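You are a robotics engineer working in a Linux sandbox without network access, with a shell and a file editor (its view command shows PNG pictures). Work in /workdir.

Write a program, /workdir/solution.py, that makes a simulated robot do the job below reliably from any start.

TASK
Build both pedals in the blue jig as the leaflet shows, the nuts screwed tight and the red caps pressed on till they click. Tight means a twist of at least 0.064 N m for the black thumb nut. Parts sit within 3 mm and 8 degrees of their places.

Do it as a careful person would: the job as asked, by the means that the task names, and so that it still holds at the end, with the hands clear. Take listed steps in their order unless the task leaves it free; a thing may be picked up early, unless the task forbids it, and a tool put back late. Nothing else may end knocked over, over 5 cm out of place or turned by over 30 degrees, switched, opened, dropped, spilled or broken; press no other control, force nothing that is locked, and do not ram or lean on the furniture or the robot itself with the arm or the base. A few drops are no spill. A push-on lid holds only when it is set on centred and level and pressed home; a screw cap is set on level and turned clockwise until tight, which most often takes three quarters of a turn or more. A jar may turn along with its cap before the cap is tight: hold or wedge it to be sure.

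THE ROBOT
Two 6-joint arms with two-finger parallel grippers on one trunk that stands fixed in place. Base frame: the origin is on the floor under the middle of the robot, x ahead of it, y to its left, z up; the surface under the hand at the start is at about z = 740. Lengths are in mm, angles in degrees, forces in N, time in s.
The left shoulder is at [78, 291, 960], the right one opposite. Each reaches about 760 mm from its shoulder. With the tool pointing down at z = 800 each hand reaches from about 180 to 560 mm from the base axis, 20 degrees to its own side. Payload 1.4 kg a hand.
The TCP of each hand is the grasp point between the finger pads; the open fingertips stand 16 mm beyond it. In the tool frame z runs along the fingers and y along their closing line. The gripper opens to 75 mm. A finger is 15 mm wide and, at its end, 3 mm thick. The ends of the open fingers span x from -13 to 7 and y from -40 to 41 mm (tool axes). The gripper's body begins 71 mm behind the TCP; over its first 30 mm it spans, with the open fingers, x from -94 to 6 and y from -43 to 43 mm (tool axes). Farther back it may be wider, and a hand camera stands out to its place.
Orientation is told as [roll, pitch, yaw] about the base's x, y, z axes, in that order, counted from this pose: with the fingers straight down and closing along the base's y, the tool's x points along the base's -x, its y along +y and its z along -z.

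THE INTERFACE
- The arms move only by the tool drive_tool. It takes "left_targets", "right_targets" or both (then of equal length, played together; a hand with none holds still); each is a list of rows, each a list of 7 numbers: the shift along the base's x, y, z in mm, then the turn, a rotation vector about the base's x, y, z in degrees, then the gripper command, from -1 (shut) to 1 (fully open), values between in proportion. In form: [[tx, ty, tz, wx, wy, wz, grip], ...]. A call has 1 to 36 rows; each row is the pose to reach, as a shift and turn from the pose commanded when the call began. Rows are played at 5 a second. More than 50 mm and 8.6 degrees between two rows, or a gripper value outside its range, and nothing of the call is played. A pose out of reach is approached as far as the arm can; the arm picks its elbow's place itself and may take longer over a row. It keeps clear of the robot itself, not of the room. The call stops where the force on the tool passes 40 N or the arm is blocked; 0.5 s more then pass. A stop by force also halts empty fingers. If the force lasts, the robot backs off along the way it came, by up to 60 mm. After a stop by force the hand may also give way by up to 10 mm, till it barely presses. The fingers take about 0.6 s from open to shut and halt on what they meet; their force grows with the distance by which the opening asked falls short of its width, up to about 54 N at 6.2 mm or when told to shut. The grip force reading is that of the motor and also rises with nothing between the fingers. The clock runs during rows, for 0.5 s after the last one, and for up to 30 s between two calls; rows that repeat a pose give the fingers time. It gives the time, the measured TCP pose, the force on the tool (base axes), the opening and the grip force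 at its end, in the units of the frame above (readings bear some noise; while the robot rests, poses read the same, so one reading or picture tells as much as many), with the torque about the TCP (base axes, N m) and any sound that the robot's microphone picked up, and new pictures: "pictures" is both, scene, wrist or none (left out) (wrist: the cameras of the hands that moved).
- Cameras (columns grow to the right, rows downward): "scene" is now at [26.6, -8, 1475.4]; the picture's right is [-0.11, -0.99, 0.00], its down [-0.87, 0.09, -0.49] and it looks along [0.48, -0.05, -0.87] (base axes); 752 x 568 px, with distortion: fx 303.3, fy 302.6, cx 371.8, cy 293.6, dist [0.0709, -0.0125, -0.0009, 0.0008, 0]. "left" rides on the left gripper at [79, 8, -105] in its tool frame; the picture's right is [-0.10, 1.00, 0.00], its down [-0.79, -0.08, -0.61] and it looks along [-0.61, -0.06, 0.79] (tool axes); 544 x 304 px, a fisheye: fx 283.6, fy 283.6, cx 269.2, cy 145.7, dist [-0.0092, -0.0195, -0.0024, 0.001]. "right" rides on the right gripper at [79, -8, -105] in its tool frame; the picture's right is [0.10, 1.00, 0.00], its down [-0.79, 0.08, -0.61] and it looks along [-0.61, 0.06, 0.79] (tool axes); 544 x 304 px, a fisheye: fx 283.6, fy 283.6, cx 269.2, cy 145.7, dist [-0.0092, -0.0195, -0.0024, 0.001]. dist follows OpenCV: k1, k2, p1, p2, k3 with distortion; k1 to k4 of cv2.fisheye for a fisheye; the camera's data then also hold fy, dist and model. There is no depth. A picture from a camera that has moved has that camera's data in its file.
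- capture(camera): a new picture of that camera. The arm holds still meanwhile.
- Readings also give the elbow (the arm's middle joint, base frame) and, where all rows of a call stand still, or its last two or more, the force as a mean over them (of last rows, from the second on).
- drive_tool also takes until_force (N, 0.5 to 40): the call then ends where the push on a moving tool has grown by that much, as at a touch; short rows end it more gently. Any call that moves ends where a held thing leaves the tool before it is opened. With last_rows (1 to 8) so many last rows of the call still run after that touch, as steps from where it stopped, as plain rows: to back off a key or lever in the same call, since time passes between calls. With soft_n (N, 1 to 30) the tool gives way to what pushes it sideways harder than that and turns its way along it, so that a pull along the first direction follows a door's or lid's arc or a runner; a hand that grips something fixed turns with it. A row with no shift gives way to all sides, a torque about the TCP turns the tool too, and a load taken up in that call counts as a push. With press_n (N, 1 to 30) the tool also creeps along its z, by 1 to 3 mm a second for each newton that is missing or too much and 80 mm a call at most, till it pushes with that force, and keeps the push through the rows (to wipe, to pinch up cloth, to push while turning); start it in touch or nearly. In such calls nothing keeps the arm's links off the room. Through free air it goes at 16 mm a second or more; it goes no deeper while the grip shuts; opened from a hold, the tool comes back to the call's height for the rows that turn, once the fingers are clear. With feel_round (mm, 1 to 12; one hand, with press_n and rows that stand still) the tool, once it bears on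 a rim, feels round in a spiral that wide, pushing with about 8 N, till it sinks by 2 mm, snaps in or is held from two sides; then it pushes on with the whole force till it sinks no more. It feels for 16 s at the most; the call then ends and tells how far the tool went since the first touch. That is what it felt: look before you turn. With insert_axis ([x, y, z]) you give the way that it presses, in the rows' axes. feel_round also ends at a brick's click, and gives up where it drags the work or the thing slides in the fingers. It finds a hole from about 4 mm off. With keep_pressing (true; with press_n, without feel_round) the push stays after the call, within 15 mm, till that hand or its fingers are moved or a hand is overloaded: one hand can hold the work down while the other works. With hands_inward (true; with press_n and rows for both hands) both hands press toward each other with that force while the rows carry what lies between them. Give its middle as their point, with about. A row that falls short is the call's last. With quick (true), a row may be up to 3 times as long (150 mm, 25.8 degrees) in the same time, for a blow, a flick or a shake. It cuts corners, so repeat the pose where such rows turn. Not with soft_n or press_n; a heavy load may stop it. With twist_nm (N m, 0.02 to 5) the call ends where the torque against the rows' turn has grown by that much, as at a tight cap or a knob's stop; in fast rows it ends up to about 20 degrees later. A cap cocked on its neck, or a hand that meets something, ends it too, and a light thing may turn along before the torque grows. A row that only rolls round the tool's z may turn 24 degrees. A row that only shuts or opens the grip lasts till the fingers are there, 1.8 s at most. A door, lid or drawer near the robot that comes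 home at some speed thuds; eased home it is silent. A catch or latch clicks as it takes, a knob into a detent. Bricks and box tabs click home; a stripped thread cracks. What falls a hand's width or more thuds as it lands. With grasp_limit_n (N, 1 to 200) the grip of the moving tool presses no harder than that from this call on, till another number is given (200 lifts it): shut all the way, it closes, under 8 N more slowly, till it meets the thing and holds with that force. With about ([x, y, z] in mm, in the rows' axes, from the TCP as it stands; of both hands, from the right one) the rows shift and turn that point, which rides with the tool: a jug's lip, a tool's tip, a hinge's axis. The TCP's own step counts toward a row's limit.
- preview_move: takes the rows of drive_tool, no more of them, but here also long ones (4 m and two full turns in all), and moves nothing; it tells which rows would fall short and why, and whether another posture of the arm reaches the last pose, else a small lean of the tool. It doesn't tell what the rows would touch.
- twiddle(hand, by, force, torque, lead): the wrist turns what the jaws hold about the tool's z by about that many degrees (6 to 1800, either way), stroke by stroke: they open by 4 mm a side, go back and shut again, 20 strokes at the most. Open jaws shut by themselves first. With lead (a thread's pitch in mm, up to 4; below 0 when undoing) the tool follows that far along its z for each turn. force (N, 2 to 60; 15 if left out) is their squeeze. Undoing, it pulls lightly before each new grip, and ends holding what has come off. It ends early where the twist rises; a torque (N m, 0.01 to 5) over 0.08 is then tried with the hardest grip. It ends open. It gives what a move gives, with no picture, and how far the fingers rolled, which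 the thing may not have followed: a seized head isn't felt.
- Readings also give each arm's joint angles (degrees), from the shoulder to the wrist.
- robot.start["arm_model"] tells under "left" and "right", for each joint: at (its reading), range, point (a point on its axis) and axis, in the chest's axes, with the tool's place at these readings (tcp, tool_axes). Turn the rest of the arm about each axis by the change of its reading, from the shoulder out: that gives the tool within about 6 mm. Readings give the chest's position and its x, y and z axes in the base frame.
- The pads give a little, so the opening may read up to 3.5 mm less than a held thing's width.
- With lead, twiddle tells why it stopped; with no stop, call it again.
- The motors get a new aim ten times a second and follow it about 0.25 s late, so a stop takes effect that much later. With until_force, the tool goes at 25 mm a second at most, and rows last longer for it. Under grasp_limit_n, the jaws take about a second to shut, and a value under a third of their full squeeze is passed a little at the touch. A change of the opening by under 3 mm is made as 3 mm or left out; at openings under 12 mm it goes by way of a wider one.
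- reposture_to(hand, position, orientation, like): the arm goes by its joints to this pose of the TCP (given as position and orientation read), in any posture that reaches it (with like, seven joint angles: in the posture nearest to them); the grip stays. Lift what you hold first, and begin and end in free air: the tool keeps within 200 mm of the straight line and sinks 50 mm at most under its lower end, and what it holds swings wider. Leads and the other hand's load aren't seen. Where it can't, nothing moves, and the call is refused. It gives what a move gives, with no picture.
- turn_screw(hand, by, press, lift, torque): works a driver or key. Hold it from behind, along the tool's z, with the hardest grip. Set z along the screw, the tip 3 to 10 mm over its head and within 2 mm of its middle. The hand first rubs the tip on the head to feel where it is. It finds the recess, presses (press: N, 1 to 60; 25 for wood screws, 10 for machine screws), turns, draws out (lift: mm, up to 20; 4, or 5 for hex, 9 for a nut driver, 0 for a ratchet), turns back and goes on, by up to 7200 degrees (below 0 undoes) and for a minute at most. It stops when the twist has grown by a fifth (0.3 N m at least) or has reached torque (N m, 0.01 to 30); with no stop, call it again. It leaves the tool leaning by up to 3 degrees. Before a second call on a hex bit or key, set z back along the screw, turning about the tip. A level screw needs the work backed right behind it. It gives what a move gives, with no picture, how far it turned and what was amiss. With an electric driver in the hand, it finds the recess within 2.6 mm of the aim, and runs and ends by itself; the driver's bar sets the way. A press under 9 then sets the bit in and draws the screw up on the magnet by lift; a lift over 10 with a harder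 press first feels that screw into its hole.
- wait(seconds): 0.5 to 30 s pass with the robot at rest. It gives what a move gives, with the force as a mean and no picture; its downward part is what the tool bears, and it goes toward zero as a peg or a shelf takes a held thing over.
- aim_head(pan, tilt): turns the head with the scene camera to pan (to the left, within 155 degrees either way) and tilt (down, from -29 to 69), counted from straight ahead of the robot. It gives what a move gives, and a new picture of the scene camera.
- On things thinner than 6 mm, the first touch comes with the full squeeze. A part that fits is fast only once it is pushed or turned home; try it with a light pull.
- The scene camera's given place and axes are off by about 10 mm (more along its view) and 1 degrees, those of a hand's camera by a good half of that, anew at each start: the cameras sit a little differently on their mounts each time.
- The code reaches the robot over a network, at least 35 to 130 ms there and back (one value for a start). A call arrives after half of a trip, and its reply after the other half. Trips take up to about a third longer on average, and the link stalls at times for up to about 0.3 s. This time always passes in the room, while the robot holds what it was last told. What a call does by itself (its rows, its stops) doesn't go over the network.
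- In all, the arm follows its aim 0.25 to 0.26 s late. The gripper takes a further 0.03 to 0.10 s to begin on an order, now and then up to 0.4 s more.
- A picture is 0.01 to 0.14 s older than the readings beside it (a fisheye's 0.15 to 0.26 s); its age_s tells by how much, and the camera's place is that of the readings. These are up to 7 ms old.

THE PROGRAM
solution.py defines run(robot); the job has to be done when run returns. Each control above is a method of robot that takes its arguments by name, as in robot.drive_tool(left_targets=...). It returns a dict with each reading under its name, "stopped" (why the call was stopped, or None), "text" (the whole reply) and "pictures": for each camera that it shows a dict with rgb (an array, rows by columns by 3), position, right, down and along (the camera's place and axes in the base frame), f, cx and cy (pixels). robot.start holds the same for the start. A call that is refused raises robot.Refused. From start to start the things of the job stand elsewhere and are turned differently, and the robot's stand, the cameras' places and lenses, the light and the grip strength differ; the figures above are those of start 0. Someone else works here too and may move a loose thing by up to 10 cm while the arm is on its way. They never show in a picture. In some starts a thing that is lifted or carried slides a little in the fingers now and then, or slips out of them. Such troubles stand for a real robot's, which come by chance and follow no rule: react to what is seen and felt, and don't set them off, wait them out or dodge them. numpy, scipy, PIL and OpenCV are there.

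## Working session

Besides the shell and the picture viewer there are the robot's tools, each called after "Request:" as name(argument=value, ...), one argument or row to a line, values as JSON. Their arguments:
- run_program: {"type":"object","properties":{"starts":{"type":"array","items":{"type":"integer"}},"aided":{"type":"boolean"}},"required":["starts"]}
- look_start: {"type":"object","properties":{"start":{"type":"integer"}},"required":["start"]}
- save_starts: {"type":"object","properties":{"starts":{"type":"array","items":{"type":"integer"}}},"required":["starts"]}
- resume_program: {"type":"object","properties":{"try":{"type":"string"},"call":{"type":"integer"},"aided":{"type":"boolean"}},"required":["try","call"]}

Start 0 reads:
time: 0.0
left_position: [286.8, 170.2, 1003.1]
left_orientation: [-0.3, 0.1, -0.1]
left_contact_force: [-0.4, -0.1, 0.5]
left_moment: [0.0, -0.01, -0.04]
left_finger_gap: 74.9
left_grip_force: 0.1
left_joint angles: [25.5, 6.3, 0.0, 92.7, 81.0, 89.7, 25.3]
left_elbow: [104.1, 279.1, 1221.9]
right_position: [300.4, -144.3, 974.1]
right_orientation: [0.0, 0.3, 0.2]
right_contact_force: [0.2, 0.2, -0.1]
right_moment: [0.01, 0.03, 0.01]
right_finger_gap: 74.9
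right_grip_force: 0.0
right_joint angles: [28.6, 11.6, 0.0, 93.2, 75.5, 89.8, 28.5]
right_elbow: [124.1, -264.9, 1219.1]
chest position: [-0.1, -0.1, 960.0]
chest axes: [[1.0, 0.0004, 0.0], [-0.0004, 1.0, 0.0], [0.0, 0.0, 1.0]]
head pan, tilt: [-6.3, 60.8]
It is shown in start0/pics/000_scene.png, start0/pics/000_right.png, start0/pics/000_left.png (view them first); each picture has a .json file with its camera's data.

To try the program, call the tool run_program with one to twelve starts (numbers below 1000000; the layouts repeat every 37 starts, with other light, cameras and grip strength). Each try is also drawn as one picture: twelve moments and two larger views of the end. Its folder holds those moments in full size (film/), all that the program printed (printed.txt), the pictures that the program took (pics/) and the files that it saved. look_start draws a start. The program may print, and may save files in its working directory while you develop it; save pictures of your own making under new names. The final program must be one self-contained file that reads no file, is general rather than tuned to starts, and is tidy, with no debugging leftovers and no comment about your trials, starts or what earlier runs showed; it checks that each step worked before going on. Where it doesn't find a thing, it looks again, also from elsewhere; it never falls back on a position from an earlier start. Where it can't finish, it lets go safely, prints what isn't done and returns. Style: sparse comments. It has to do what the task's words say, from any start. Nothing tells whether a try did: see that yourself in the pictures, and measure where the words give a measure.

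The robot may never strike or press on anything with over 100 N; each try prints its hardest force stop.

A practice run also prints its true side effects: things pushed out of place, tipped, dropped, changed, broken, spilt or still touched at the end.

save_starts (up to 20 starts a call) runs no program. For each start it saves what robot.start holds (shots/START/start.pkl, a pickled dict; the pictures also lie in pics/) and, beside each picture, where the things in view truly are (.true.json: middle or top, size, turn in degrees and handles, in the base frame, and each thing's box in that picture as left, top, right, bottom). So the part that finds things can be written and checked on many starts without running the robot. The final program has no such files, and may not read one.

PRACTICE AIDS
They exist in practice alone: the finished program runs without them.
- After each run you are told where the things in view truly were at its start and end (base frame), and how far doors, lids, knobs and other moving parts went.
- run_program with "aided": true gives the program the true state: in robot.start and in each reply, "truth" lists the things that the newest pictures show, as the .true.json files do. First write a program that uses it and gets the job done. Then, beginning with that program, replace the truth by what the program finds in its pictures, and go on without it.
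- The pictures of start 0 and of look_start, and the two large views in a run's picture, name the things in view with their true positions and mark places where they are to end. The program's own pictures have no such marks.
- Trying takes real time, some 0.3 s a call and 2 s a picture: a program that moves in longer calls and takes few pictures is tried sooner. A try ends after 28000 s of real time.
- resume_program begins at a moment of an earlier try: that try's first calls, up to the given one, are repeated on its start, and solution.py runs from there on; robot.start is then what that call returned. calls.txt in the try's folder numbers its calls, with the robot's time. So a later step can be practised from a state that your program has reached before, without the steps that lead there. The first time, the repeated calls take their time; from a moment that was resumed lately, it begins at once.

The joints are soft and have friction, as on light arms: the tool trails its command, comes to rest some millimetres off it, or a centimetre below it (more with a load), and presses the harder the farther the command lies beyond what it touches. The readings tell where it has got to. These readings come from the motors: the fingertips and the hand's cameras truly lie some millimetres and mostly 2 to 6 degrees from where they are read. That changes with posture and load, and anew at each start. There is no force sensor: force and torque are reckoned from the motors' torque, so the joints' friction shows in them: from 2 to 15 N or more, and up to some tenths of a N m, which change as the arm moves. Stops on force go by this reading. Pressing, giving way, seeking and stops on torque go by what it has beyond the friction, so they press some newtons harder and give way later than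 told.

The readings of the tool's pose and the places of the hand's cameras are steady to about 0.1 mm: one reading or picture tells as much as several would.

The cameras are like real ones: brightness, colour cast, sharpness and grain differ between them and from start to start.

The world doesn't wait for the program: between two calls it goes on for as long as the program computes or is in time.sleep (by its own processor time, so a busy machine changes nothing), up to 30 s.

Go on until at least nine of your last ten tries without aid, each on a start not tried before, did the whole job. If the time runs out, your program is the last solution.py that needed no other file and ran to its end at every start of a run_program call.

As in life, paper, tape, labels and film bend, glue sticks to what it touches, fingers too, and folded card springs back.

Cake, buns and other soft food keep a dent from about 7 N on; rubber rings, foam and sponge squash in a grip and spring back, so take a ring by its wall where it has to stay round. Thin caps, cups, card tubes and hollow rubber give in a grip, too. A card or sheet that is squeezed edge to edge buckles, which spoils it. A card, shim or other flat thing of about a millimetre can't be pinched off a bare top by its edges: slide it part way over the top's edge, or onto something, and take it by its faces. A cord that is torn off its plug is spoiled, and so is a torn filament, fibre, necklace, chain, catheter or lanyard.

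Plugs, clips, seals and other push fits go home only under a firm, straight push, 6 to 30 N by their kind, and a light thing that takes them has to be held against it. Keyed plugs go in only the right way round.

```bash
cd /workdir; ls -laR . | head -50; cat start0/pics/*.json; nproc; free -g; python3 -V
```

```text
.:
total 16
drwxr-xr-x  4 agent agent 4096 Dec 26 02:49 .
drwxr-xr-x 22 root  root  4096 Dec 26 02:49 ..
drwxr-xr-x  2 agent agent 4096 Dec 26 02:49 pics
drwxr-xr-x  3 agent agent 4096 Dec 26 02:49 start0

./pics:
total 8
drwxr-xr-x 2 agent agent 4096 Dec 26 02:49 .
drwxr-xr-x 4 agent agent 4096 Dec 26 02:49 ..

./start0:
total 12
drwxr-xr-x 3 agent agent 4096 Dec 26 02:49 .
drwxr-xr-x 4 agent agent 4096 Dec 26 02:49 ..
drwxr-xr-x 2 agent agent 4096 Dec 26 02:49 pics

./start0/pics:
total 1056
drwxr-xr-x 2 agent agent   4096 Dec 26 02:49 .
drwxr-xr-x 3 agent agent   4096 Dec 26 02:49 ..
-rw-r--r-- 1 agent agent    273 Jan  1  1970 000_left.json
-rw-r--r-- 1 agent agent 276005 Jan  1  1970 000_left.png
-rw-r--r-- 1 agent agent    270 Jan  1  1970 000_right.json
-rw-r--r-- 1 agent agent 259304 Jan  1  1970 000_right.png
-rw-r--r-- 1 agent agent    274 Jan  1  1970 000_scene.json
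-rw-r--r-- 1 agent agent 518460 Jan  1  1970 000_scene.png
{"position": [207.6, 178.4, 1108.1], "right": [0.0992, 0.995, -0.0056], "down": [0.7878, -0.0751, 0.6113], "along": [0.6078, -0.065, -0.7914], "f": 283.6, "cx": 269.2, "cy": 145.7, "fy": 283.6, "dist": [-0.0092, -0.0195, -0.0024, 0.001], "model": "fisheye", "age_s": 0.171}{"position": [221.3, -152.3, 1079.7], "right": [-0.1013, 0.9949, 0.0005], "down": [0.7897, 0.08, 0.6083], "along": [0.6051, 0.062, -0.7938], "f": 283.6, "cx": 269.2, "cy": 145.7, "fy": 283.6, "dist": [-0.0092, -0.0195, -0.0024, 0.001], "model": "fisheye", "age_s": 0.24}{"position": [26.6, -8.0, 1475.4], "right": [-0.1085, -0.9941, 0.0], "down": [-0.8681, 0.0948, -0.4873], "along": [0.4845, -0.0529, -0.8732], "f": 303.3, "cx": 371.8, "cy": 293.6, "fy": 302.6, "dist": [0.0709, -0.0125, -0.0009, 0.0008, 0], "model": "radial", "age_s": 0.039}2
               total        used        free      shared  buff/cache   available
Mem:               3           0           3           0           0           3
Swap:              0           0           0
Python 3.13.15
```

View /workdir/start0/pics/000_scene.png

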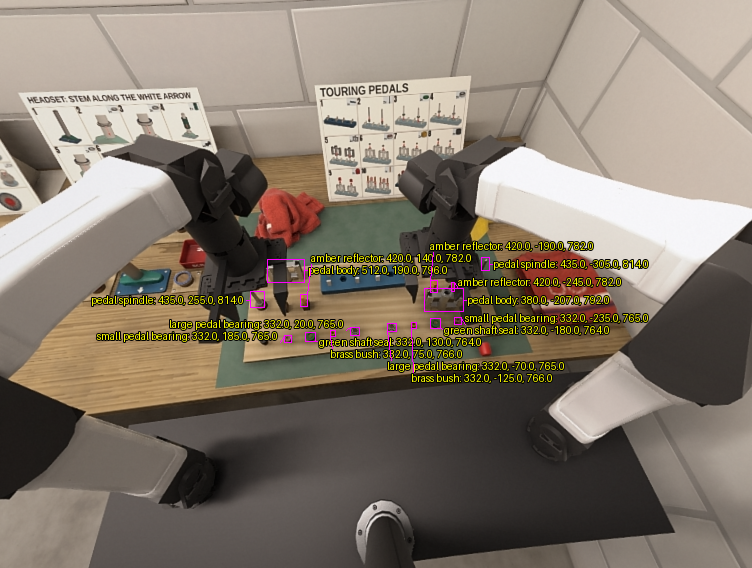

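View /workdir/start0/pics/000_right.png

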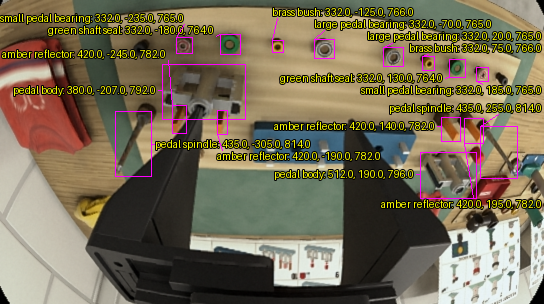

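View /workdir/start0/pics/000_left.png

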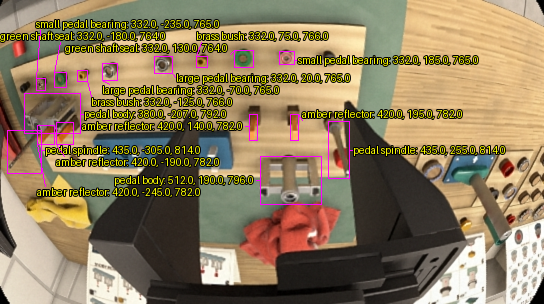

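Request:
save_starts(
  starts=[0,1,2,3,4,5,6,7,8,9,10,11,12,13,14,15,16,17,18,19],
)

```text
shots/0: start.pkl, pics/000_scene.true.json, pics/000_right.true.json, pics/000_left.true.json
shots/1: start.pkl, pics/000_scene.true.json, pics/000_right.true.json, pics/000_left.true.json
shots/2: start.pkl, pics/000_scene.true.json, pics/000_right.true.json, pics/000_left.true.json
shots/3: start.pkl, pics/000_scene.true.json, pics/000_right.true.json, pics/000_left.true.json
shots/4: start.pkl, pics/000_scene.true.json, pics/000_right.true.json, pics/000_left.true.json
shots/5: start.pkl, pics/000_scene.true.json, pics/000_right.true.json, pics/000_left.true.json
shots/6: start.pkl, pics/000_scene.true.json, pics/000_right.true.json, pics/000_left.true.json
shots/7: start.pkl, pics/000_scene.true.json, pics/000_right.true.json, pics/000_left.true.json
shots/8: start.pkl, pics/000_scene.true.json, pics/000_right.true.json, pics/000_left.true.json
shots/9: start.pkl, pics/000_scene.true.json, pics/000_right.true.json, pics/000_left.true.json
shots/10: start.pkl, pics/000_scene.true.json, pics/000_right.true.json, pics/000_left.true.json
shots/11: start.pkl, pics/000_scene.true.json, pics/000_right.true.json, pics/000_left.true.json
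shots/12: start.pkl, pics/000_scene.true.json, pics/000_right.true.json, pics/000_left.true.json
shots/13: start.pkl, pics/000_scene.true.json, pics/000_right.true.json, pics/000_left.true.json
shots/14: start.pkl, pics/000_scene.true.json, pics/000_right.true.json, pics/000_left.true.json
shots/15: start.pkl, pics/000_scene.true.json, pics/000_right.true.json, pics/000_left.true.json
shots/16: start.pkl, pics/000_scene.true.json, pics/000_right.true.json, pics/000_left.true.json
shots/17: start.pkl, pics/000_scene.true.json, pics/000_right.true.json, pics/000_left.true.json
shots/18: start.pkl, pics/000_scene.true.json, pics/000_right.true.json, pics/000_left.true.json
shots/19: start.pkl, pics/000_scene.true.json, pics/000_right.true.json, pics/000_left.true.json
```

Request:
look_start(
  start=1,
)

```text
time: 0.0
left_position: [267.2, 61.7, 995.7]
left_orientation: [0.0, -0.3, 0.0]
left_contact_force: [-0.5, -0.4, -0.2]
left_moment: [0.01, -0.01, -0.02]
left_finger_gap: 75.0
left_grip_force: 0.1
left_joint angles: [43.6, 16.3, 0.0, 82.2, 81.2, 90.2, 43.5]
left_elbow: [127.8, 234.9, 1212.7]
right_position: [297.3, -150.6, 974.6]
right_orientation: [-0.1, 0.3, 0.2]
right_contact_force: [-0.2, -0.2, -1.1]
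right_moment: [-0.01, 0.0, 0.0]
right_finger_gap: 75.0
right_grip_force: 0.1
right_joint angles: [27.9, 10.3, 0.0, 94.6, 75.3, 89.9, 27.7]
right_elbow: [120.1, -267.8, 1220.2]
chest position: [-0.1, -0.1, 959.9]
chest axes: [[1.0, 0.0004, 0.0], [-0.0004, 1.0, 0.0], [0.0, 0.0, 1.0]]
head pan, tilt: [-16.4, 60.6]
pictures: runs/002_start1/pics/000_scene.png, runs/002_start1/pics/000_right.png, runs/002_start1/pics/000_left.png
```

```bash
cd /workdir; python3 -c "
import json,pickle
for c in ['scene','left']:
    d=json.load(open(f'shots/0/pics/000_{c}.true.json'))
    print(c,type(d))
    for t in (d if isinstance(d,list) else d.items()): print(t)
s=pickle.load(open('shots/0/start.pkl','rb'))
for k,v in s.items():
    if k!='pictures': print(k,':',v)
print({k:(v if k!='rgb' else v.shape) for k,v in s['pictures']['left'].items()})
"; ls shots/0/pics
```

```text
scene <class 'dict'>
('time_s', 0.0)
('things', [{'name': 'pedal spindle', 'centre': [435.0, 255.0, 814.0], 'size': [20.0, 17.0, 120.0], 'yaw': -90.0, 'tilt': 0, 'foot_top_z': [754.0, 874.0], 'box': [250, 291, 264, 307]}, {'name': 'green shaft seal', 'centre': [332.0, 130.0, 764.0], 'size': [23.0, 23.0, 4.0], 'yaw': -90.0, 'tilt': 0, 'foot_top_z': [762.0, 766.0], 'box': [305, 332, 315, 341]}, {'name': 'large pedal bearing', 'centre': [332.0, 20.0, 765.0], 'size': [21.0, 21.0, 7.0], 'yaw': -90.0, 'tilt': 0, 'foot_top_z': [762.0, 769.0], 'box': [350, 327, 359, 335]}, {'name': 'pedal body', 'centre': [512.0, 190.0, 796.0], 'size': [87.0, 26.0, 80.0], 'yaw': -90.0, 'tilt': 0, 'foot_top_z': [756.0, 836.0], 'box': [267, 259, 304, 282]}, {'name': 'small pedal bearing', 'centre': [332.0, 185.0, 765.0], 'size': [17.0, 17.0, 6.0], 'yaw': -90.0, 'tilt': 0, 'foot_top_z': [762.0, 768.0], 'box': [284, 335, 291, 342]}, {'name':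 'brass bush', 'centre': [332.0, 75.0, 766.0], 'size': [13.0, 13.0, 8.0], 'yaw': -90.0, 'tilt': 0, 'foot_top_z': [762.0, 770.0], 'box': [330, 330, 335, 336]}, {'name': 'amber reflector', 'centre': [420.0, 140.0, 782.0], 'size': [7.0, 14.0, 60.0], 'yaw': -90.0, 'tilt': 0, 'foot_top_z': [752.0, 812.0], 'box': [300, 294, 307, 306]}, {'name': 'amber reflector', 'centre': [420.0, 195.0, 782.0], 'size': [7.0, 14.0, 60.0], 'yaw': -90.0, 'tilt': 0, 'foot_top_z': [752.0, 812.0]}, {'name': 'pedal spindle', 'centre': [435.0, -305.0, 814.0], 'size': [20.0, 17.0, 120.0], 'yaw': -90.0, 'tilt': 0, 'foot_top_z': [754.0, 874.0], 'box': [481, 257, 489, 270]}, {'name': 'green shaft seal', 'centre': [332.0, -180.0, 764.0], 'size': [23.0, 23.0, 4.0], 'yaw': -90.0, 'tilt': 0, 'foot_top_z': [762.0, 766.0], 'box': [430, 318, 440, 328]}, {'name': 'large pedal bearing', 'centre': [332.0, -70.0, 765.0], 'size': [21.0, 21.0, 7.0], 'yaw': -90.0, 'tilt': 0, 'foot_top_z': [762.0, 769.0], 'box': [387, 323, 396, 331]}, {'name': 'pedal body', 'centre': [380.0, -207.0, 792.0], 'size': [87.0, 26.0, 80.0], 'yaw': -99.0, 'tilt': 0, 'foot_top_z': [752.0, 832.0], 'box': [424, 288, 463, 311]}, {'name': 'small pedal bearing', 'centre': [332.0, -235.0, 765.0], 'size': [17.0, 17.0, 6.0], 'yaw': -90.0, 'tilt': 0, 'foot_top_z': [762.0, 768.0], 'box': [454, 317, 461, 324]}, {'name': 'brass bush', 'centre': [332.0, -125.0, 766.0], 'size': [13.0, 13.0, 8.0], 'yaw': -90.0, 'tilt': 0, 'foot_top_z': [762.0, 770.0], 'box': [411, 322, 416, 328]}, {'name': 'amber reflector', 'centre': [420.0, -190.0, 782.0], 'size': [7.0, 14.0, 60.0], 'yaw': -90.0, 'tilt': 0, 'foot_top_z': [752.0, 812.0], 'box': [430, 280, 437, 292]}, {'name': 'amber reflector', 'centre': [420.0, -245.0, 782.0], 'size': [7.0, 14.0, 60.0], 'yaw': -90.0, 'tilt':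 0, 'foot_top_z': [752.0, 812.0], 'box': [451, 282, 454, 291]}])
left <class 'dict'>
('time_s', 0.0)
('things', [{'name': 'pedal spindle', 'centre': [435.0, 255.0, 814.0], 'size': [20.0, 17.0, 120.0], 'yaw': -90.0, 'tilt': 0, 'foot_top_z': [754.0, 874.0], 'box': [328, 121, 349, 178]}, {'name': 'green shaft seal', 'centre': [332.0, 130.0, 764.0], 'size': [23.0, 23.0, 4.0], 'yaw': -90.0, 'tilt': 0, 'foot_top_z': [762.0, 766.0], 'box': [234, 50, 253, 67]}, {'name': 'large pedal bearing', 'centre': [332.0, 20.0, 765.0], 'size': [21.0, 21.0, 7.0], 'yaw': -90.0, 'tilt': 0, 'foot_top_z': [762.0, 769.0], 'box': [154, 56, 172, 73]}, {'name': 'pedal body', 'centre': [512.0, 190.0, 796.0], 'size': [87.0, 26.0, 80.0], 'yaw': -90.0, 'tilt': 0, 'foot_top_z': [756.0, 836.0], 'box': [260, 156, 321, 204]}, {'name': 'small pedal bearing', 'centre': [332.0, 185.0, 765.0], 'size': [17.0, 17.0, 6.0], 'yaw': -90.0, 'tilt': 0, 'foot_top_z': [762.0, 768.0], 'box': [279, 51, 294, 64]}, {'name': 'brass bush', 'centre': [332.0, 75.0, 766.0], 'size': [13.0, 13.0, 8.0], 'yaw': -90.0, 'tilt': 0, 'foot_top_z': [762.0, 770.0], 'box': [196, 56, 207, 67]}, {'name': 'amber reflector', 'centre': [420.0, 140.0, 782.0], 'size': [7.0, 14.0, 60.0], 'yaw': -90.0, 'tilt': 0, 'foot_top_z': [752.0, 812.0], 'box': [249, 114, 257, 140]}, {'name': 'amber reflector', 'centre': [420.0, 195.0, 782.0], 'size': [7.0, 14.0, 60.0], 'yaw': -90.0, 'tilt': 0, 'foot_top_z': [752.0, 812.0], 'box': [290, 114, 298, 140]}, {'name': 'pedal spindle', 'centre': [435.0, -305.0, 814.0], 'size': [20.0, 17.0, 120.0], 'yaw': -90.0, 'tilt': 0, 'foot_top_z': [754.0, 874.0], 'box': [7, 130, 41, 173]}, {'name': 'green shaft seal', 'centre': [332.0, -180.0, 764.0], 'size': [23.0, 23.0, 4.0], 'yaw': -90.0, 'tilt': 0, 'foot_top_z': [762.0, 766.0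], 'box': [54, 72, 66, 87]}, {'name': 'large pedal bearing', 'centre': [332.0, -70.0, 765.0], 'size': [21.0, 21.0, 7.0], 'yaw': -90.0, 'tilt': 0, 'foot_top_z': [762.0, 769.0], 'box': [102, 63, 117, 80]}, {'name': 'pedal body', 'centre': [380.0, -207.0, 792.0], 'size': [87.0, 26.0, 80.0], 'yaw': -99.0, 'tilt': 0, 'foot_top_z': [752.0, 832.0], 'box': [24, 93, 80, 133]}, {'name': 'small pedal bearing', 'centre': [332.0, -235.0, 765.0], 'size': [17.0, 17.0, 6.0], 'yaw': -90.0, 'tilt': 0, 'foot_top_z': [762.0, 768.0], 'box': [36, 78, 45, 90]}, {'name': 'brass bush', 'centre': [332.0, -125.0, 766.0], 'size': [13.0, 13.0, 8.0], 'yaw': -90.0, 'tilt': 0, 'foot_top_z': [762.0, 770.0], 'box': [77, 70, 87, 81]}, {'name': 'amber reflector', 'centre': [420.0, -190.0, 782.0], 'size': [7.0, 14.0, 60.0], 'yaw': -90.0, 'tilt': 0, 'foot_top_z': [752.0, 812.0], 'box': [56, 122, 73, 144]}, {'name': 'amber reflector', 'centre': [420.0, -245.0, 782.0], 'size': [7.0, 14.0, 60.0], 'yaw': -90.0, 'tilt': 0, 'foot_top_z': [752.0, 812.0], 'box': [37, 125, 54, 144]}])
stopped : None
text : time: 0.0
left_position: [286.8, 170.2, 1003.1]
left_orientation: [-0.3, 0.1, -0.1]
left_contact_force: [-0.4, -0.1, 0.5]
left_moment: [0.0, -0.01, -0.04]
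left_finger_gap: 74.9
left_grip_force: 0.1
left_joint angles: [25.5, 6.3, 0.0, 92.7, 81.0, 89.7, 25.3]
left_elbow: [104.1, 279.1, 1221.9]
right_position: [300.4, -144.3, 974.1]
right_orientation: [0.0, 0.3, 0.2]
right_contact_force: [0.2, 0.2, -0.1]
right_moment: [0.01, 0.03, 0.01]
right_finger_gap: 74.9
right_grip_force: 0.0
right_joint angles: [28.6, 11.6, 0.0, 93.2, 75.5, 89.8, 28.5]
right_elbow: [124.1, -264.9, 1219.1]
chest position: [-0.1, -0.1, 960.0]
chest axes: [[1.0, 0.0004, 0.0], [-0.0004, 1.0, 0.0], [0.0, 0.0, 1.0]]
head pan, tilt: [-6.3, 60.8]
time : 0.0
left_position : [286.8, 170.2, 1003.1]
left_orientation : [-0.3, 0.1, -0.1]
left_contact_force : [-0.4, -0.1, 0.5]
left_moment : [0.0, -0.01, -0.04]
left_finger_gap : 74.9
left_grip_force : 0.1
left_joint angles : [25.5, 6.3, 0.0, 92.7, 81.0, 89.7, 25.3]
left_elbow : [104.1, 279.1, 1221.9]
right_position : [300.4, -144.3, 974.1]
right_orientation : [0.0, 0.3, 0.2]
right_contact_force : [0.2, 0.2, -0.1]
right_moment : [0.01, 0.03, 0.01]
right_finger_gap : 74.9
right_grip_force : 0.0
right_joint angles : [28.6, 11.6, 0.0, 93.2, 75.5, 89.8, 28.5]
right_elbow : [124.1, -264.9, 1219.1]
chest position : [-0.1, -0.1, 960.0]
chest axes : [[1.0, 0.0004, 0.0], [-0.0004, 1.0, 0.0], [0.0, 0.0, 1.0]]
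head pan, tilt : [-6.3, 60.8]
arm_model : {'left': {'at': [25.48, 6.29, 0.0, 92.73, 80.97, 89.67, 25.34], 'range': [[-148.0, 173.0], [-88.0, 118.0], [0.0, 0.0], [2.0, 175.0], [-88.0, 88.0], [2.0, 178.0], [-118.0, 118.0]], 'point': [[60.0, 300.0, -40.9], [78.0, 291.4, 0.0], [78.0, 291.4, 0.0], [104.2, 278.9, 262.4], [331.1, 170.8, 283.2], [366.8, 153.8, 209.3], [331.0, 170.6, 173.9]], 'axis': [[0.0, 0.0, -1.0], [0.4301, 0.9028, 0.0], [0.0, 0.0, 0.0], [0.4301, 0.9028, 0.0], [0.4301, 0.9028, 0.0], [0.9028, -0.4301, 0.0001], [0.0024, 0.0052, 1.0]], 'slides': [False, False, False, False, False, False, False], 'tcp': [286.7, 170.0, 43.1], 'tool_axes': [[-1.0, 0.0023, 0.0024], [0.0023, 1.0, -0.0052], [-0.0024, -0.0052, -1.0]]}, 'right': {'at': [28.64, 11.59, 0.0, 93.19, 75.5, 89.84, 28.45], 'range': [[-148.0, 173.0], [-88.0, 118.0], [0.0, 0.0], [2.0, 175.0], [-88.0, 88.0], [2.0, 178.0], [-118.0, 118.0]], 'point': [[60.0, -300.0, -40.9], [77.5, -290.4, 0.0], [77.5, -290.4, 0.0], [124.1, -265.0, 258.6], [345.4, -144.1, 254.2], [379.8, -125.4, 180.0], [344.9, -144.3, 144.9]], 'axis': [[0.0, 0.0, 1.0], [-0.4793, 0.8777, 0.0], [0.0, 0.0, 0.0], [-0.4793, 0.8777, 0.0], [-0.4793, 0.8777, 0.0], [-0.8777, -0.4793, 0.0047], [-0.0055, 0.0002, -1.0]], 'slides': [False, False, False, False, False, False, False], 'tcp': [300.2, -144.4, 14.1], 'tool_axes': [[-1.0, -0.0033, 0.0055], [-0.0033, 1.0, 0.0002], [-0.0055, 0.0002, -1.0]]}}
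{'position': array([ 207.6,  178.4, 1108.1]), 'right': array([ 0.0992,  0.995 , -0.0056]), 'down': array([ 0.7878, -0.0751,  0.6113]), 'along': array([ 0.6078, -0.065 , -0.7914]), 'f': 283.6, 'cx': 269.2, 'cy': 145.7, 'fy': 283.6, 'dist': array([-0.0092, -0.0195, -0.0024,  0.001 ]), 'model': 'fisheye', 'age_s': 0.171, 'rgb': (304, 544, 3)}
000_left.json
000_left.png
000_left.true.json
000_right.json
000_right.png
000_right.true.json
000_scene.json
000_scene.png
000_scene.true.json
```

View /workdir/runs/002_start1/pics/000_scene.png

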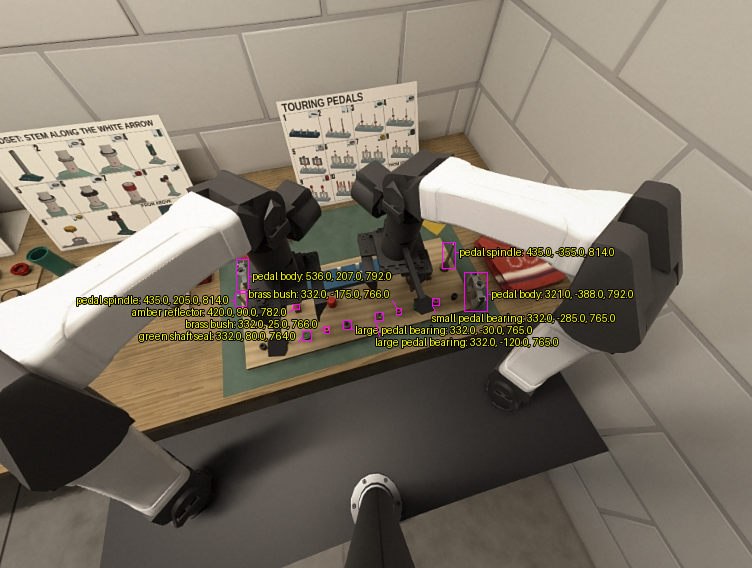

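Request:
save_starts(
  starts=[20,21,22,23,24,25,26,27,28,29,30,31,32,33,34,35,36],
)

```text
shots/20: start.pkl, pics/000_scene.true.json, pics/000_right.true.json, pics/000_left.true.json
shots/21: start.pkl, pics/000_scene.true.json, pics/000_right.true.json, pics/000_left.true.json
shots/22: start.pkl, pics/000_scene.true.json, pics/000_right.true.json, pics/000_left.true.json
shots/23: start.pkl, pics/000_scene.true.json, pics/000_right.true.json, pics/000_left.true.json
shots/24: start.pkl, pics/000_scene.true.json, pics/000_right.true.json, pics/000_left.true.json
shots/25: start.pkl, pics/000_scene.true.json, pics/000_right.true.json, pics/000_left.true.json
shots/26: start.pkl, pics/000_scene.true.json, pics/000_right.true.json, pics/000_left.true.json
shots/27: start.pkl, pics/000_scene.true.json, pics/000_right.true.json, pics/000_left.true.json
shots/28: start.pkl, pics/000_scene.true.json, pics/000_right.true.json, pics/000_left.true.json
shots/29: start.pkl, pics/000_scene.true.json, pics/000_right.true.json, pics/000_left.true.json
shots/30: start.pkl, pics/000_scene.true.json, pics/000_right.true.json, pics/000_left.true.json
shots/31: start.pkl, pics/000_scene.true.json, pics/000_right.true.json, pics/000_left.true.json
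shots/32: start.pkl, pics/000_scene.true.json, pics/000_right.true.json, pics/000_left.true.json
shots/33: start.pkl, pics/000_scene.true.json, pics/000_right.true.json, pics/000_left.true.json
shots/34: start.pkl, pics/000_scene.true.json, pics/000_right.true.json, pics/000_left.true.json
shots/35: start.pkl, pics/000_scene.true.json, pics/000_right.true.json, pics/000_left.true.json
shots/36: start.pkl, pics/000_scene.true.json, pics/000_right.true.json, pics/000_left.true.json
```

```bash
cd /workdir; cat > tab.py <<'E'
import json,pickle,sys,os
for s in range(37):
    if not os.path.exists(f'shots/{s}'): continue
    th={}
    for c in ['scene','left','right']:
        for t in json.load(open(f'shots/{s}/pics/000_{c}.true.json'))['things']:
            th[(t['name'],tuple(t['centre']))]=t
    st=pickle.load(open(f'shots/{s}/start.pkl','rb'))
    print('==',s,st['left_position'],st['right_position'],st['head pan, tilt'],st['chest position'])
    names=sorted(set(k[0] for k in th))
    for n in names:
        print('   ',n,[(tuple(int(x) for x in k[1]),int(v['yaw']),v['tilt']) for k,v in sorted(th.items()) if k[0]==n], )
E
python3 tab.py | head -120
```

```text
== 0 [286.8, 170.2, 1003.1] [300.4, -144.3, 974.1] [-6.3, 60.8] [-0.1, -0.1, 960.0]
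    amber reflector [((420, -245, 782), -90, 0), ((420, -190, 782), -90, 0), ((420, 140, 782), -90, 0), ((420, 195, 782), -90, 0)]
    brass bush [((332, -125, 766), -90, 0), ((332, 75, 766), -90, 0)]
    green shaft seal [((332, -180, 764), -90, 0), ((332, 130, 764), -90, 0)]
    large pedal bearing [((332, -70, 765), -90, 0), ((332, 20, 765), -90, 0)]
    pedal body [((380, -207, 792), -99, 0), ((512, 190, 796), -90, 0)]
    pedal spindle [((435, -305, 814), -90, 0), ((435, 255, 814), -90, 0)]
    small pedal bearing [((332, -235, 765), -90, 0), ((332, 185, 765), -90, 0)]
== 1 [267.2, 61.7, 995.7] [297.3, -150.6, 974.6] [-16.4, 60.6] [-0.1, -0.1, 959.9]
    amber reflector [((420, -295, 782), -90, 0), ((420, -240, 782), -90, 0), ((420, 90, 782), -90, 0), ((420, 145, 782), -90, 0)]
    brass bush [((332, -175, 766), -90, 0), ((332, 25, 766), -90, 0)]
    green shaft seal [((332, -230, 764), -90, 0), ((332, 80, 764), -90, 0)]
    large pedal bearing [((332, -120, 765), -90, 0), ((332, -30, 765), -90, 0)]
    pedal body [((321, -388, 792), -11, 0), ((536, 207, 792), 7, 0)]
    pedal spindle [((435, -355, 814), -90, 0), ((435, 205, 814), -90, 0)]
    small pedal bearing [((332, -285, 765), -90, 0), ((332, 135, 765), -90, 0)]
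== 2 [316.8, 234.5, 973.7] [293.9, -410.5, 974.6] [18.1, 67.8] [-0.2, -0.1, 959.9]
    amber reflector [((520, -145, 782), -90, 0), ((520, -90, 782), -90, 0), ((520, 240, 782), -90, 0), ((520, 295, 782), -90, 0)]
    brass bush [((432, -25, 766), -90, 0), ((432, 175, 766), -90, 0)]
    green shaft seal [((432, -80, 764), -90, 0), ((432, 230, 764), -90, 0)]
    large pedal bearing [((432, 30, 765), -90, 0), ((432, 120, 765), -90, 0)]
    pedal body [((360, -174, 780), 70, 0), ((711, 370, 754), -90, 89)]
    pedal spindle [((535, -205, 814), -90, 0), ((535, 355, 814), -90, 0)]
    small pedal bearing [((432, -135, 765), -90, 0), ((432, 285, 765), -90, 0)]
== 3 [344.6, 191.4, 974.1] [318.5, -99.8, 974.3] [2.9, 61.2] [0.1, -0.1, 960.0]
    amber reflector [((470, -245, 782), -90, 0), ((470, -190, 782), -90, 0), ((470, 140, 782), -90, 0), ((470, 195, 782), -90, 0)]
    brass bush [((382, -125, 766), -90, 0), ((382, 75, 766), -90, 0)]
    green shaft seal [((382, -180, 764), -90, 0), ((382, 130, 764), -90, 0)]
    large pedal bearing [((382, -70, 765), -90, 0), ((382, 20, 765), -90, 0)]
    pedal body [((314, -67, 780), -106, 0), ((646, 10, 753), -92, 90)]
    pedal spindle [((485, -305, 814), -90, 0), ((485, 255, 814), -90, 0)]
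    small pedal bearing [((382, -235, 765), -90, 0), ((382, 185, 765), -90, 0)]
== 4 [285.0, 173.0, 1014.3] [270.3, -45.9, 973.8] [2.7, 59.8] [0.1, -0.1, 960.0]
    amber reflector [((420, -195, 782), -90, 0), ((420, -140, 782), -90, 0), ((420, 190, 782), -90, 0), ((420, 245, 782), -90, 0)]
    brass bush [((332, -75, 766), -90, 0), ((332, 125, 766), -90, 0)]
    green shaft seal [((332, -130, 764), -90, 0), ((332, 180, 764), -90, 0)]
    large pedal bearing [((332, -20, 765), -90, 0), ((332, 70, 765), -90, 0)]
    pedal body [((487, -156, 793), 140, 7), ((512, 240, 796), -90, 0)]
    pedal spindle [((435, -255, 814), -90, 0), ((435, 305, 814), -90, 0)]
    small pedal bearing [((332, -185, 765), -90, 0), ((332, 235, 765), -90, 0)]
== 5 [265.5, 63.4, 974.0] [290.6, -164.7, 1005.9] [-5.8, 62.7] [-0.0, 0.1, 959.9]
    amber reflector [((370, -295, 782), -90, 0), ((370, -240, 782), -90, 0), ((370, 90, 782), -90, 0), ((370, 145, 782), -90, 0)]
    brass bush [((282, -175, 766), -90, 0), ((282, 25, 766), -90, 0)]
    green shaft seal [((282, -230, 764), -90, 0), ((282, 80, 764), -90, 0)]
    large pedal bearing [((282, -120, 765), -90, 0), ((282, -30, 765), -90, 0)]
    pedal body [((444, 199, 792), -126, 0), ((522, -105, 780), -85, 0)]
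    pedal spindle [((385, -355, 814), -90, 0), ((385, 205, 814), -90, 0)]
    small pedal bearing [((282, -285, 765), -90, 0), ((282, 135, 765), -90, 0)]
== 6 [340.3, 200.5, 973.8] [261.8, -73.8, 1008.2] [-1.5, 62.6] [-0.1, -0.1, 960.0]
    amber reflector [((370, -245, 782), -90, 0), ((370, -190, 782), -90, 0), ((370, 140, 782), -90, 0), ((370, 195, 782), -90, 0)]
    brass bush [((282, -125, 766), -90, 0), ((282, 75, 766), -90, 0)]
    green shaft seal [((282, -180, 764), -90, 0), ((282, 130, 764), -90, 0)]
    large pedal bearing [((282, -70, 765), -90, 0), ((282, 20, 765), -90, 0)]
    pedal body [((340, -314, 792), 104, 0), ((542, 297, 753), 123, 90)]
    pedal spindle [((385, -305, 814), -90, 0), ((385, 255, 814), -90, 0)]
    small pedal bearing [((282, -235, 765), -90, 0), ((282, 185, 765), -90, 0)]
== 7 [310.2, 120.4, 974.3] [330.8, -215.6, 973.9] [-15.0, 66.5] [0.1, -0.1, 960.1]
    amber reflector [((320, -295, 782), -90, 0), ((320, -240, 782), -90, 0), ((320, 90, 782), -90, 0), ((320, 145, 782), -90, 0)]
    brass bush [((232, -175, 766), -90, 0), ((232, 25, 766), -90, 0)]
    green shaft seal [((232, -230, 764), -90, 0), ((232, 80, 764), -90, 0)]
    large pedal bearing [((232, -120, 765), -90, 0), ((232, -30, 765), -90, 0)]
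    pedal body [((223, -450, 764), 179, 74), ((290, 235, 792), -99, 0)]
    pedal spindle [((335, -355, 814), -90, 0), ((335, 205, 814), -90, 0)]
    small pedal bearing [((232, -285, 765), -90, 0), ((232, 135, 765), -90, 0)]
== 8 [306.9, 134.2, 1007.4] [333.4, -212.2, 973.7] [-7.8, 57.2] [0.0, 0.1, 959.8]
    amber reflector [((470, -295, 782), -90, 0), ((470, -240, 782), -90, 0), ((470, 90, 782), -90, 0), ((470, 145, 782), -90, 0)]
    brass bush [((382, -175, 766), -90, 0), ((382, 25, 766), -90, 0)]
    green shaft seal [((382, -230, 764), -90, 0), ((382, 80, 764), -90, 0)]
    large pedal bearing [((382, -120, 765), -90, 0), ((382, -30, 765), -90, 0)]
    pedal body [((498, -415, 780), -17, 0), ((646, 153, 756), 122, 95)]
    pedal spindle [((485, -355, 814), -90, 0), ((485, 205, 814), -90, 0)]
    small pedal bearing [((382, -285, 765), -90, 0), ((382, 135, 765), -90, 0)]
== 9 [332.3, 212.5, 973.7] [283.0, -428.5, 972.3] [-2.8, 57.3] [0.0, 0.1, 960.2]
    amber reflector [((470, -195, 782), -90, 0), ((470, -140, 782), -90, 0), ((470, 190, 782), -90, 0), ((470, 245, 782), -90, 0)]
    brass bush [((382, -75, 766), -90, 0), ((382, 125, 766), -90, 0)]
    green shaft seal [((382, -130, 764), -90, 0), ((382, 180, 764), -90, 0)]
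    large pedal bearing [((382, -20, 765), -90, 0), ((382, 70, 765), -90, 0)]
    pedal body [((556, -227, 792), 14, 0), ((647, 215, 756), -128, 95)]
    pedal spindle [((485, -255, 814), -90, 0), ((485, 305, 814), -90, 0)]
    small pedal bearing [((382, -185, 765), -90, 0), ((382, 235, 765), -90, 0)]
== 10 [307.3, 131.0, 973.9] [263.2, -72.7, 1004.9] [-10.3, 64.3] [-0.2, 0.0, 960.0]
    amber reflector [((370, -245, 782), -90, 0), ((370, -190, 782), -90, 0), ((370, 140, 782), -90, 0), ((370, 195, 782), -90, 0)]
    brass bush [((282, -125, 766), -90, 0), ((282, 75, 766), -90, 0)]
    green shaft seal [((282, -180, 764), -90, 0), ((282, 130, 764), -90, 0)]
    large pedal bearing [((282, -70, 765), -90, 0), ((282, 20, 765), -90, 0)]
    pedal body [((312, -373, 780), -176, 0), ((424, 224, 772), 51, 81)]
    pedal spindle [((383, 258, 814), -89, 3), ((385, -305, 814), -90, 0)]
    small pedal bearing [((282, -235, 765), -90, 0), ((282, 185, 765), -90, 0)]
== 11 [324.8, 225.1, 973.9] [283.8, -428.6, 972.0] [0.7, 60.3] [-0.0, -0.1, 960.0]
    amber reflector [((470, -195, 782), -90, 0), ((470, -140, 782), -90, 0), ((470, 190, 782), -90, 0), ((470, 245, 782), -90, 0)]
    brass bush [((382, -75, 766), -90, 0), ((382, 125, 766), -90, 0)]
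    green shaft seal [((382, -130, 764), -90, 0), ((382, 180, 764), -90, 0)]
    large pedal bearing [((382, -20, 765), -90, 0), ((382, 70, 765), -90, 0)]
    pedal body [((402, -306, 780), 180, 0), ((663, 45, 753), 86, 90)]
    pedal spindle [((485, -255, 814), -90, 0), ((485, 305, 814), -90, 0)]
    small pedal bearing [((382, -185, 765), -90, 0), ((382, 235, 765), -90, 0)]
== 12 [318.0, 235.2, 1025.1] [271.3, -33.7, 973.9] [2.3, 60.9] [0.1, -0.2, 960.0]
    amber reflector [((420, -195, 782), -90, 0), ((420, -140, 782), -90, 0), ((420, 190, 782), -90, 0), ((420, 245, 782), -90, 0)]
    brass bush [((332, -75, 766), -90, 0), ((332, 125, 766), -90, 0)]
    green shaft seal [((332, -130, 764), -90, 0), ((332, 180, 764), -90, 0)]
    large pedal bearing [((332, -20, 765), -90, 0), ((332, 70, 765), -90, 0)]
    pedal body [((462, 218, 792), 99, 0), ((575, -136, 780), -104, 0)]
    pedal spindle [((435, -255, 814), -90, 0), ((435, 305, 814), -90, 0)]
    small pedal bearing [((332, -185, 765), -90, 0), ((332, 235, 765), -90, 0)]
== 13 [309.8, 244.9, 973.8] [266.0, -67.0, 973.8] [2.0, 63.5] [-0.2, 0.1, 959.9]
    amber reflector [((370, -195, 782), -90, 0), ((370, -140, 782), -90, 0), ((370, 190, 782), -90, 0), ((370, 245, 782), -90, 0)]
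    brass bush [((282, -75, 766), -90, 0), ((282, 125, 766), -90, 0)]
    green shaft seal [((282, -130, 764), -90, 0), ((282, 180, 764), -90, 0)]
    large pedal bearing [((282, -20, 765), -90, 0), ((282, 70, 765), -90, 0)]
    pedal body [((328, 172, 792), 92, 0), ((432, -276, 792), 75, 0)]
    pedal spindle [((385, -255, 814), -90, 0), ((385, 305, 814), -90, 0)]
    small pedal bearing [((282, -185, 765), -90, 0), ((282, 235, 765), -90, 0)]
== 14 [291.1, 163.7, 1009.3] [312.9, -118.4, 974.0] [-4.5, 57.3] [-0.0, -0.2, 959.9]
    amber reflector [((420, -245, 782), -90, 0), ((420, -190, 782), -90, 0), ((420, 140, 782), -90, 0), ((420, 195, 782), -90, 0)]
    brass bush [((332, -125, 766), -90, 0), ((332, 75, 766), -90, 0)]
    green shaft seal [((332, -180, 764), -90, 0), ((332, 130, 764), -90, 0)]
    large pedal bearing [((332, -70, 765), -90, 0), ((332, 20, 765), -90, 0)]
    pedal body [((575, -231, 783), 39, 9), ((598, 248, 757), 121, 96)]
    pedal spindle [((435, -305, 814), -90, 0), ((435, 255, 814), -90, 0)]
    small pedal bearing [((332, -235, 765), -90, 0), ((332, 185, 765), -90, 0)]
```

```bash
cd /workdir; cat > tab2.py <<'E'
import json,pickle,sys,os
import numpy as np
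for s in range(37):
    th={}
    for c in ['scene','left','right']:
        for t in json.load(open(f'shots/{s}/pics/000_{c}.true.json'))['things']:
            th[(t['name'],tuple(t['centre']))]=t
    st=pickle.load(open(f'shots/{s}/start.pkl','rb'))
    lb=[k[1] for k in th if k[0]=='large pedal bearing']
    o=np.mean(lb,0)
    print(s,'origin',o[:2],len(th),'bodies',[(tuple(int(x) for x in np.array(k[1])-[o[0],o[1],0]),int(v['yaw']),v['tilt'],v['foot_top_z']) for k,v in sorted(th.items()) if k[0]=='pedal body'], [ (k[0],k[1],v['yaw'],v['tilt']) for k,v in th.items() if k[0]!='pedal body' and (v['tilt'] or v['yaw']!=-90)])
E
python3 tab2.py
```

```text
0 origin [332. -25.] 16 bodies [((48, -182, 792), -99, 0, [752.0, 832.0]), ((180, 215, 796), -90, 0, [756.0, 836.0])] []
1 origin [332. -75.] 16 bodies [((-11, -313, 792), -11, 0, [752.0, 832.0]), ((204, 282, 792), 7, 0, [752.0, 832.0])] []
2 origin [432.  75.] 16 bodies [((-72, -249, 780), 70, 0, [740.0, 820.0]), ((279, 295, 754), -90, 89, [739.0, 768.0])] []
3 origin [382. -25.] 16 bodies [((-68, -42, 780), -106, 0, [740.0, 820.0]), ((264, 35, 753), -92, 90, [740.0, 766.0])] []
4 origin [332.  25.] 16 bodies [((155, -181, 793), 140, 7, [748.0, 838.0]), ((180, 215, 796), -90, 0, [756.0, 836.0])] []
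5 origin [282. -75.] 16 bodies [((162, 274, 792), -126, 0, [752.0, 832.0]), ((240, -30, 780), -85, 0, [740.0, 820.0])] []
6 origin [282. -25.] 16 bodies [((58, -289, 792), 104, 0, [752.0, 832.0]), ((260, 322, 753), 123, 90, [740.0, 766.0])] []
7 origin [232. -75.] 16 bodies [((-9, -375, 764), 179, 74, [740.0, 788.0]), ((58, 310, 792), -99, 0, [752.0, 832.0])] []
8 origin [382. -75.] 16 bodies [((116, -340, 780), -17, 0, [740.0, 820.0]), ((264, 228, 756), 122, 95, [736.0, 776.0])] []
9 origin [382.  25.] 16 bodies [((174, -252, 792), 14, 0, [752.0, 832.0]), ((265, 190, 756), -128, 95, [736.0, 776.0])] []
10 origin [282. -25.] 16 bodies [((30, -348, 780), -176, 0, [740.0, 820.0]), ((142, 249, 772), 51, 81, [749.0, 796.0])] [('pedal spindle', (383.0, 258.0, 814.0), -89.0, 3)]
11 origin [382.  25.] 16 bodies [((20, -331, 780), 180, 0, [740.0, 820.0]), ((281, 20, 753), 86, 90, [740.0, 766.0])] []
12 origin [332.  25.] 16 bodies [((130, 193, 792), 99, 0, [752.0, 832.0]), ((243, -161, 780), -104, 0, [740.0, 820.0])] []
13 origin [282.  25.] 16 bodies [((46, 147, 792), 92, 0, [752.0, 832.0]), ((150, -301, 792), 75, 0, [752.0, 832.0])] []
14 origin [332. -25.] 16 bodies [((243, -206, 783), 39, 9, [736.0, 829.0]), ((266, 273, 757), 121, 96, [737.0, 776.0])] []
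15 origin [432. -25.] 16 bodies [((146, -359, 756), -27, 95, [736.0, 776.0]), ((216, 143, 766), -162, 90, [737.0, 795.0])] []
16 origin [382. -25.] 16 bodies [((34, -373, 764), 168, 74, [738.0, 789.0]), ((216, 274, 792), 36, 0, [752.0, 832.0])] []
17 origin [282. -75.] 16 bodies [((175, 265, 792), 41, 0, [752.0, 832.0]), ((270, -172, 756), 125, 94, [736.0, 775.0])] []
18 origin [332. -75.] 16 bodies [((189, 250, 792), 111, 0, [752.0, 832.0]), ((191, -181, 792), -29, 0, [752.0, 832.0])] []
19 origin [382.  25.] 16 bodies [((55, -39, 792), -109, 0, [752.0, 832.0]), ((215, 150, 792), 90, 0, [752.0, 832.0])] []
20 origin [332. -25.] 16 bodies [((46, -40, 792), 98, 0, [752.0, 832.0]), ((160, 231, 792), -178, 0, [752.0, 832.0])] []
21 origin [332. -25.] 16 bodies [((50, -307, 792), 69, 0, [752.0, 832.0]), ((151, 203, 793), 177, 7, [748.0, 838.0])] []
22 origin [432. -25.] 16 bodies [((180, -215, 796), -90, 0, [756.0, 836.0]), ((206, 274, 792), 32, 0, [752.0, 832.0])] []
23 origin [ 282. -125.] 16 bodies [((181, -290, 792), -156, 0, [752.0, 832.0]), ((270, 89, 753), 70, 90, [740.0, 766.0])] []
24 origin [382.  25.] 16 bodies [((187, -257, 793), 120, 7, [748.0, 838.0]), ((241, 227, 783), -170, 9, [736.0, 829.0])] []
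25 origin [432.  25.] 16 bodies [((238, 183, 783), 151, 9, [736.0, 830.0]), ((270, -167, 753), -85, 90, [737.0, 769.0])] []
26 origin [432. -25.] 16 bodies [((-74, -228, 780), 104, 0, [740.0, 820.0]), ((186, 269, 792), -120, 0, [752.0, 832.0])] []
27 origin [332. -75.] 16 bodies [((30, -346, 780), 176, 0, [740.0, 820.0]), ((242, 212, 780), 103, 0, [740.0, 820.0])] []
28 origin [332. -25.] 16 bodies [((159, -186, 793), -54, 7, [748.0, 838.0]), ((204, 260, 792), 11, 0, [752.0, 832.0])] []
29 origin [382.  25.] 16 bodies [((124, -334, 780), 5, 0, [740.0, 820.0]), ((217, 250, 792), 136, 0, [752.0, 832.0])] []
30 origin [432. -75.] 16 bodies [((150, 214, 793), -143, 4, [750.0, 836.0]), ((195, -170, 792), -177, 0, [752.0, 832.0])] []
31 origin [432. -75.] 16 bodies [((183, -287, 792), -58, 0, [752.0, 832.0]), ((188, 310, 792), 115, 0, [752.0, 832.0])] []
32 origin [ 432. -125.] 16 bodies [((167, -254, 792), 1, 0, [752.0, 832.0]), ((216, 273, 792), 59, 0, [752.0, 832.0])] []
33 origin [432. -25.] 16 bodies [((183, 262, 792), 113, 0, [752.0, 832.0]), ((263, -164, 756), -46, 95, [736.0, 777.0])] []
34 origin [382.  25.] 16 bodies [((153, 286, 792), 103, 0, [752.0, 832.0]), ((182, -265, 793), 72, 6, [749.0, 837.0])] []
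35 origin [382.  75.] 16 bodies [((147, -204, 792), 47, 0, [752.0, 832.0]), ((211, 224, 792), -101, 0, [752.0, 832.0])] []
36 origin [ 382. -125.] 16 bodies [((57, 90, 792), -102, 0, [752.0, 832.0]), ((76, -45, 792), 83, 0, [752.0, 832.0])] []
```

```bash
cd /workdir; python3 -c "
from PIL import Image
im=Image.open('shots/0/pics/000_scene.png'); print(im.size)
im.crop((305,65,485,215)).resize((1440,1200),Image.LANCZOS).save('pics/leaf0.png')
im.crop((230,230,530,380)).resize((1500,750),Image.LANCZOS).save('pics/board0.png')
"
```

```text
(752, 568)
```

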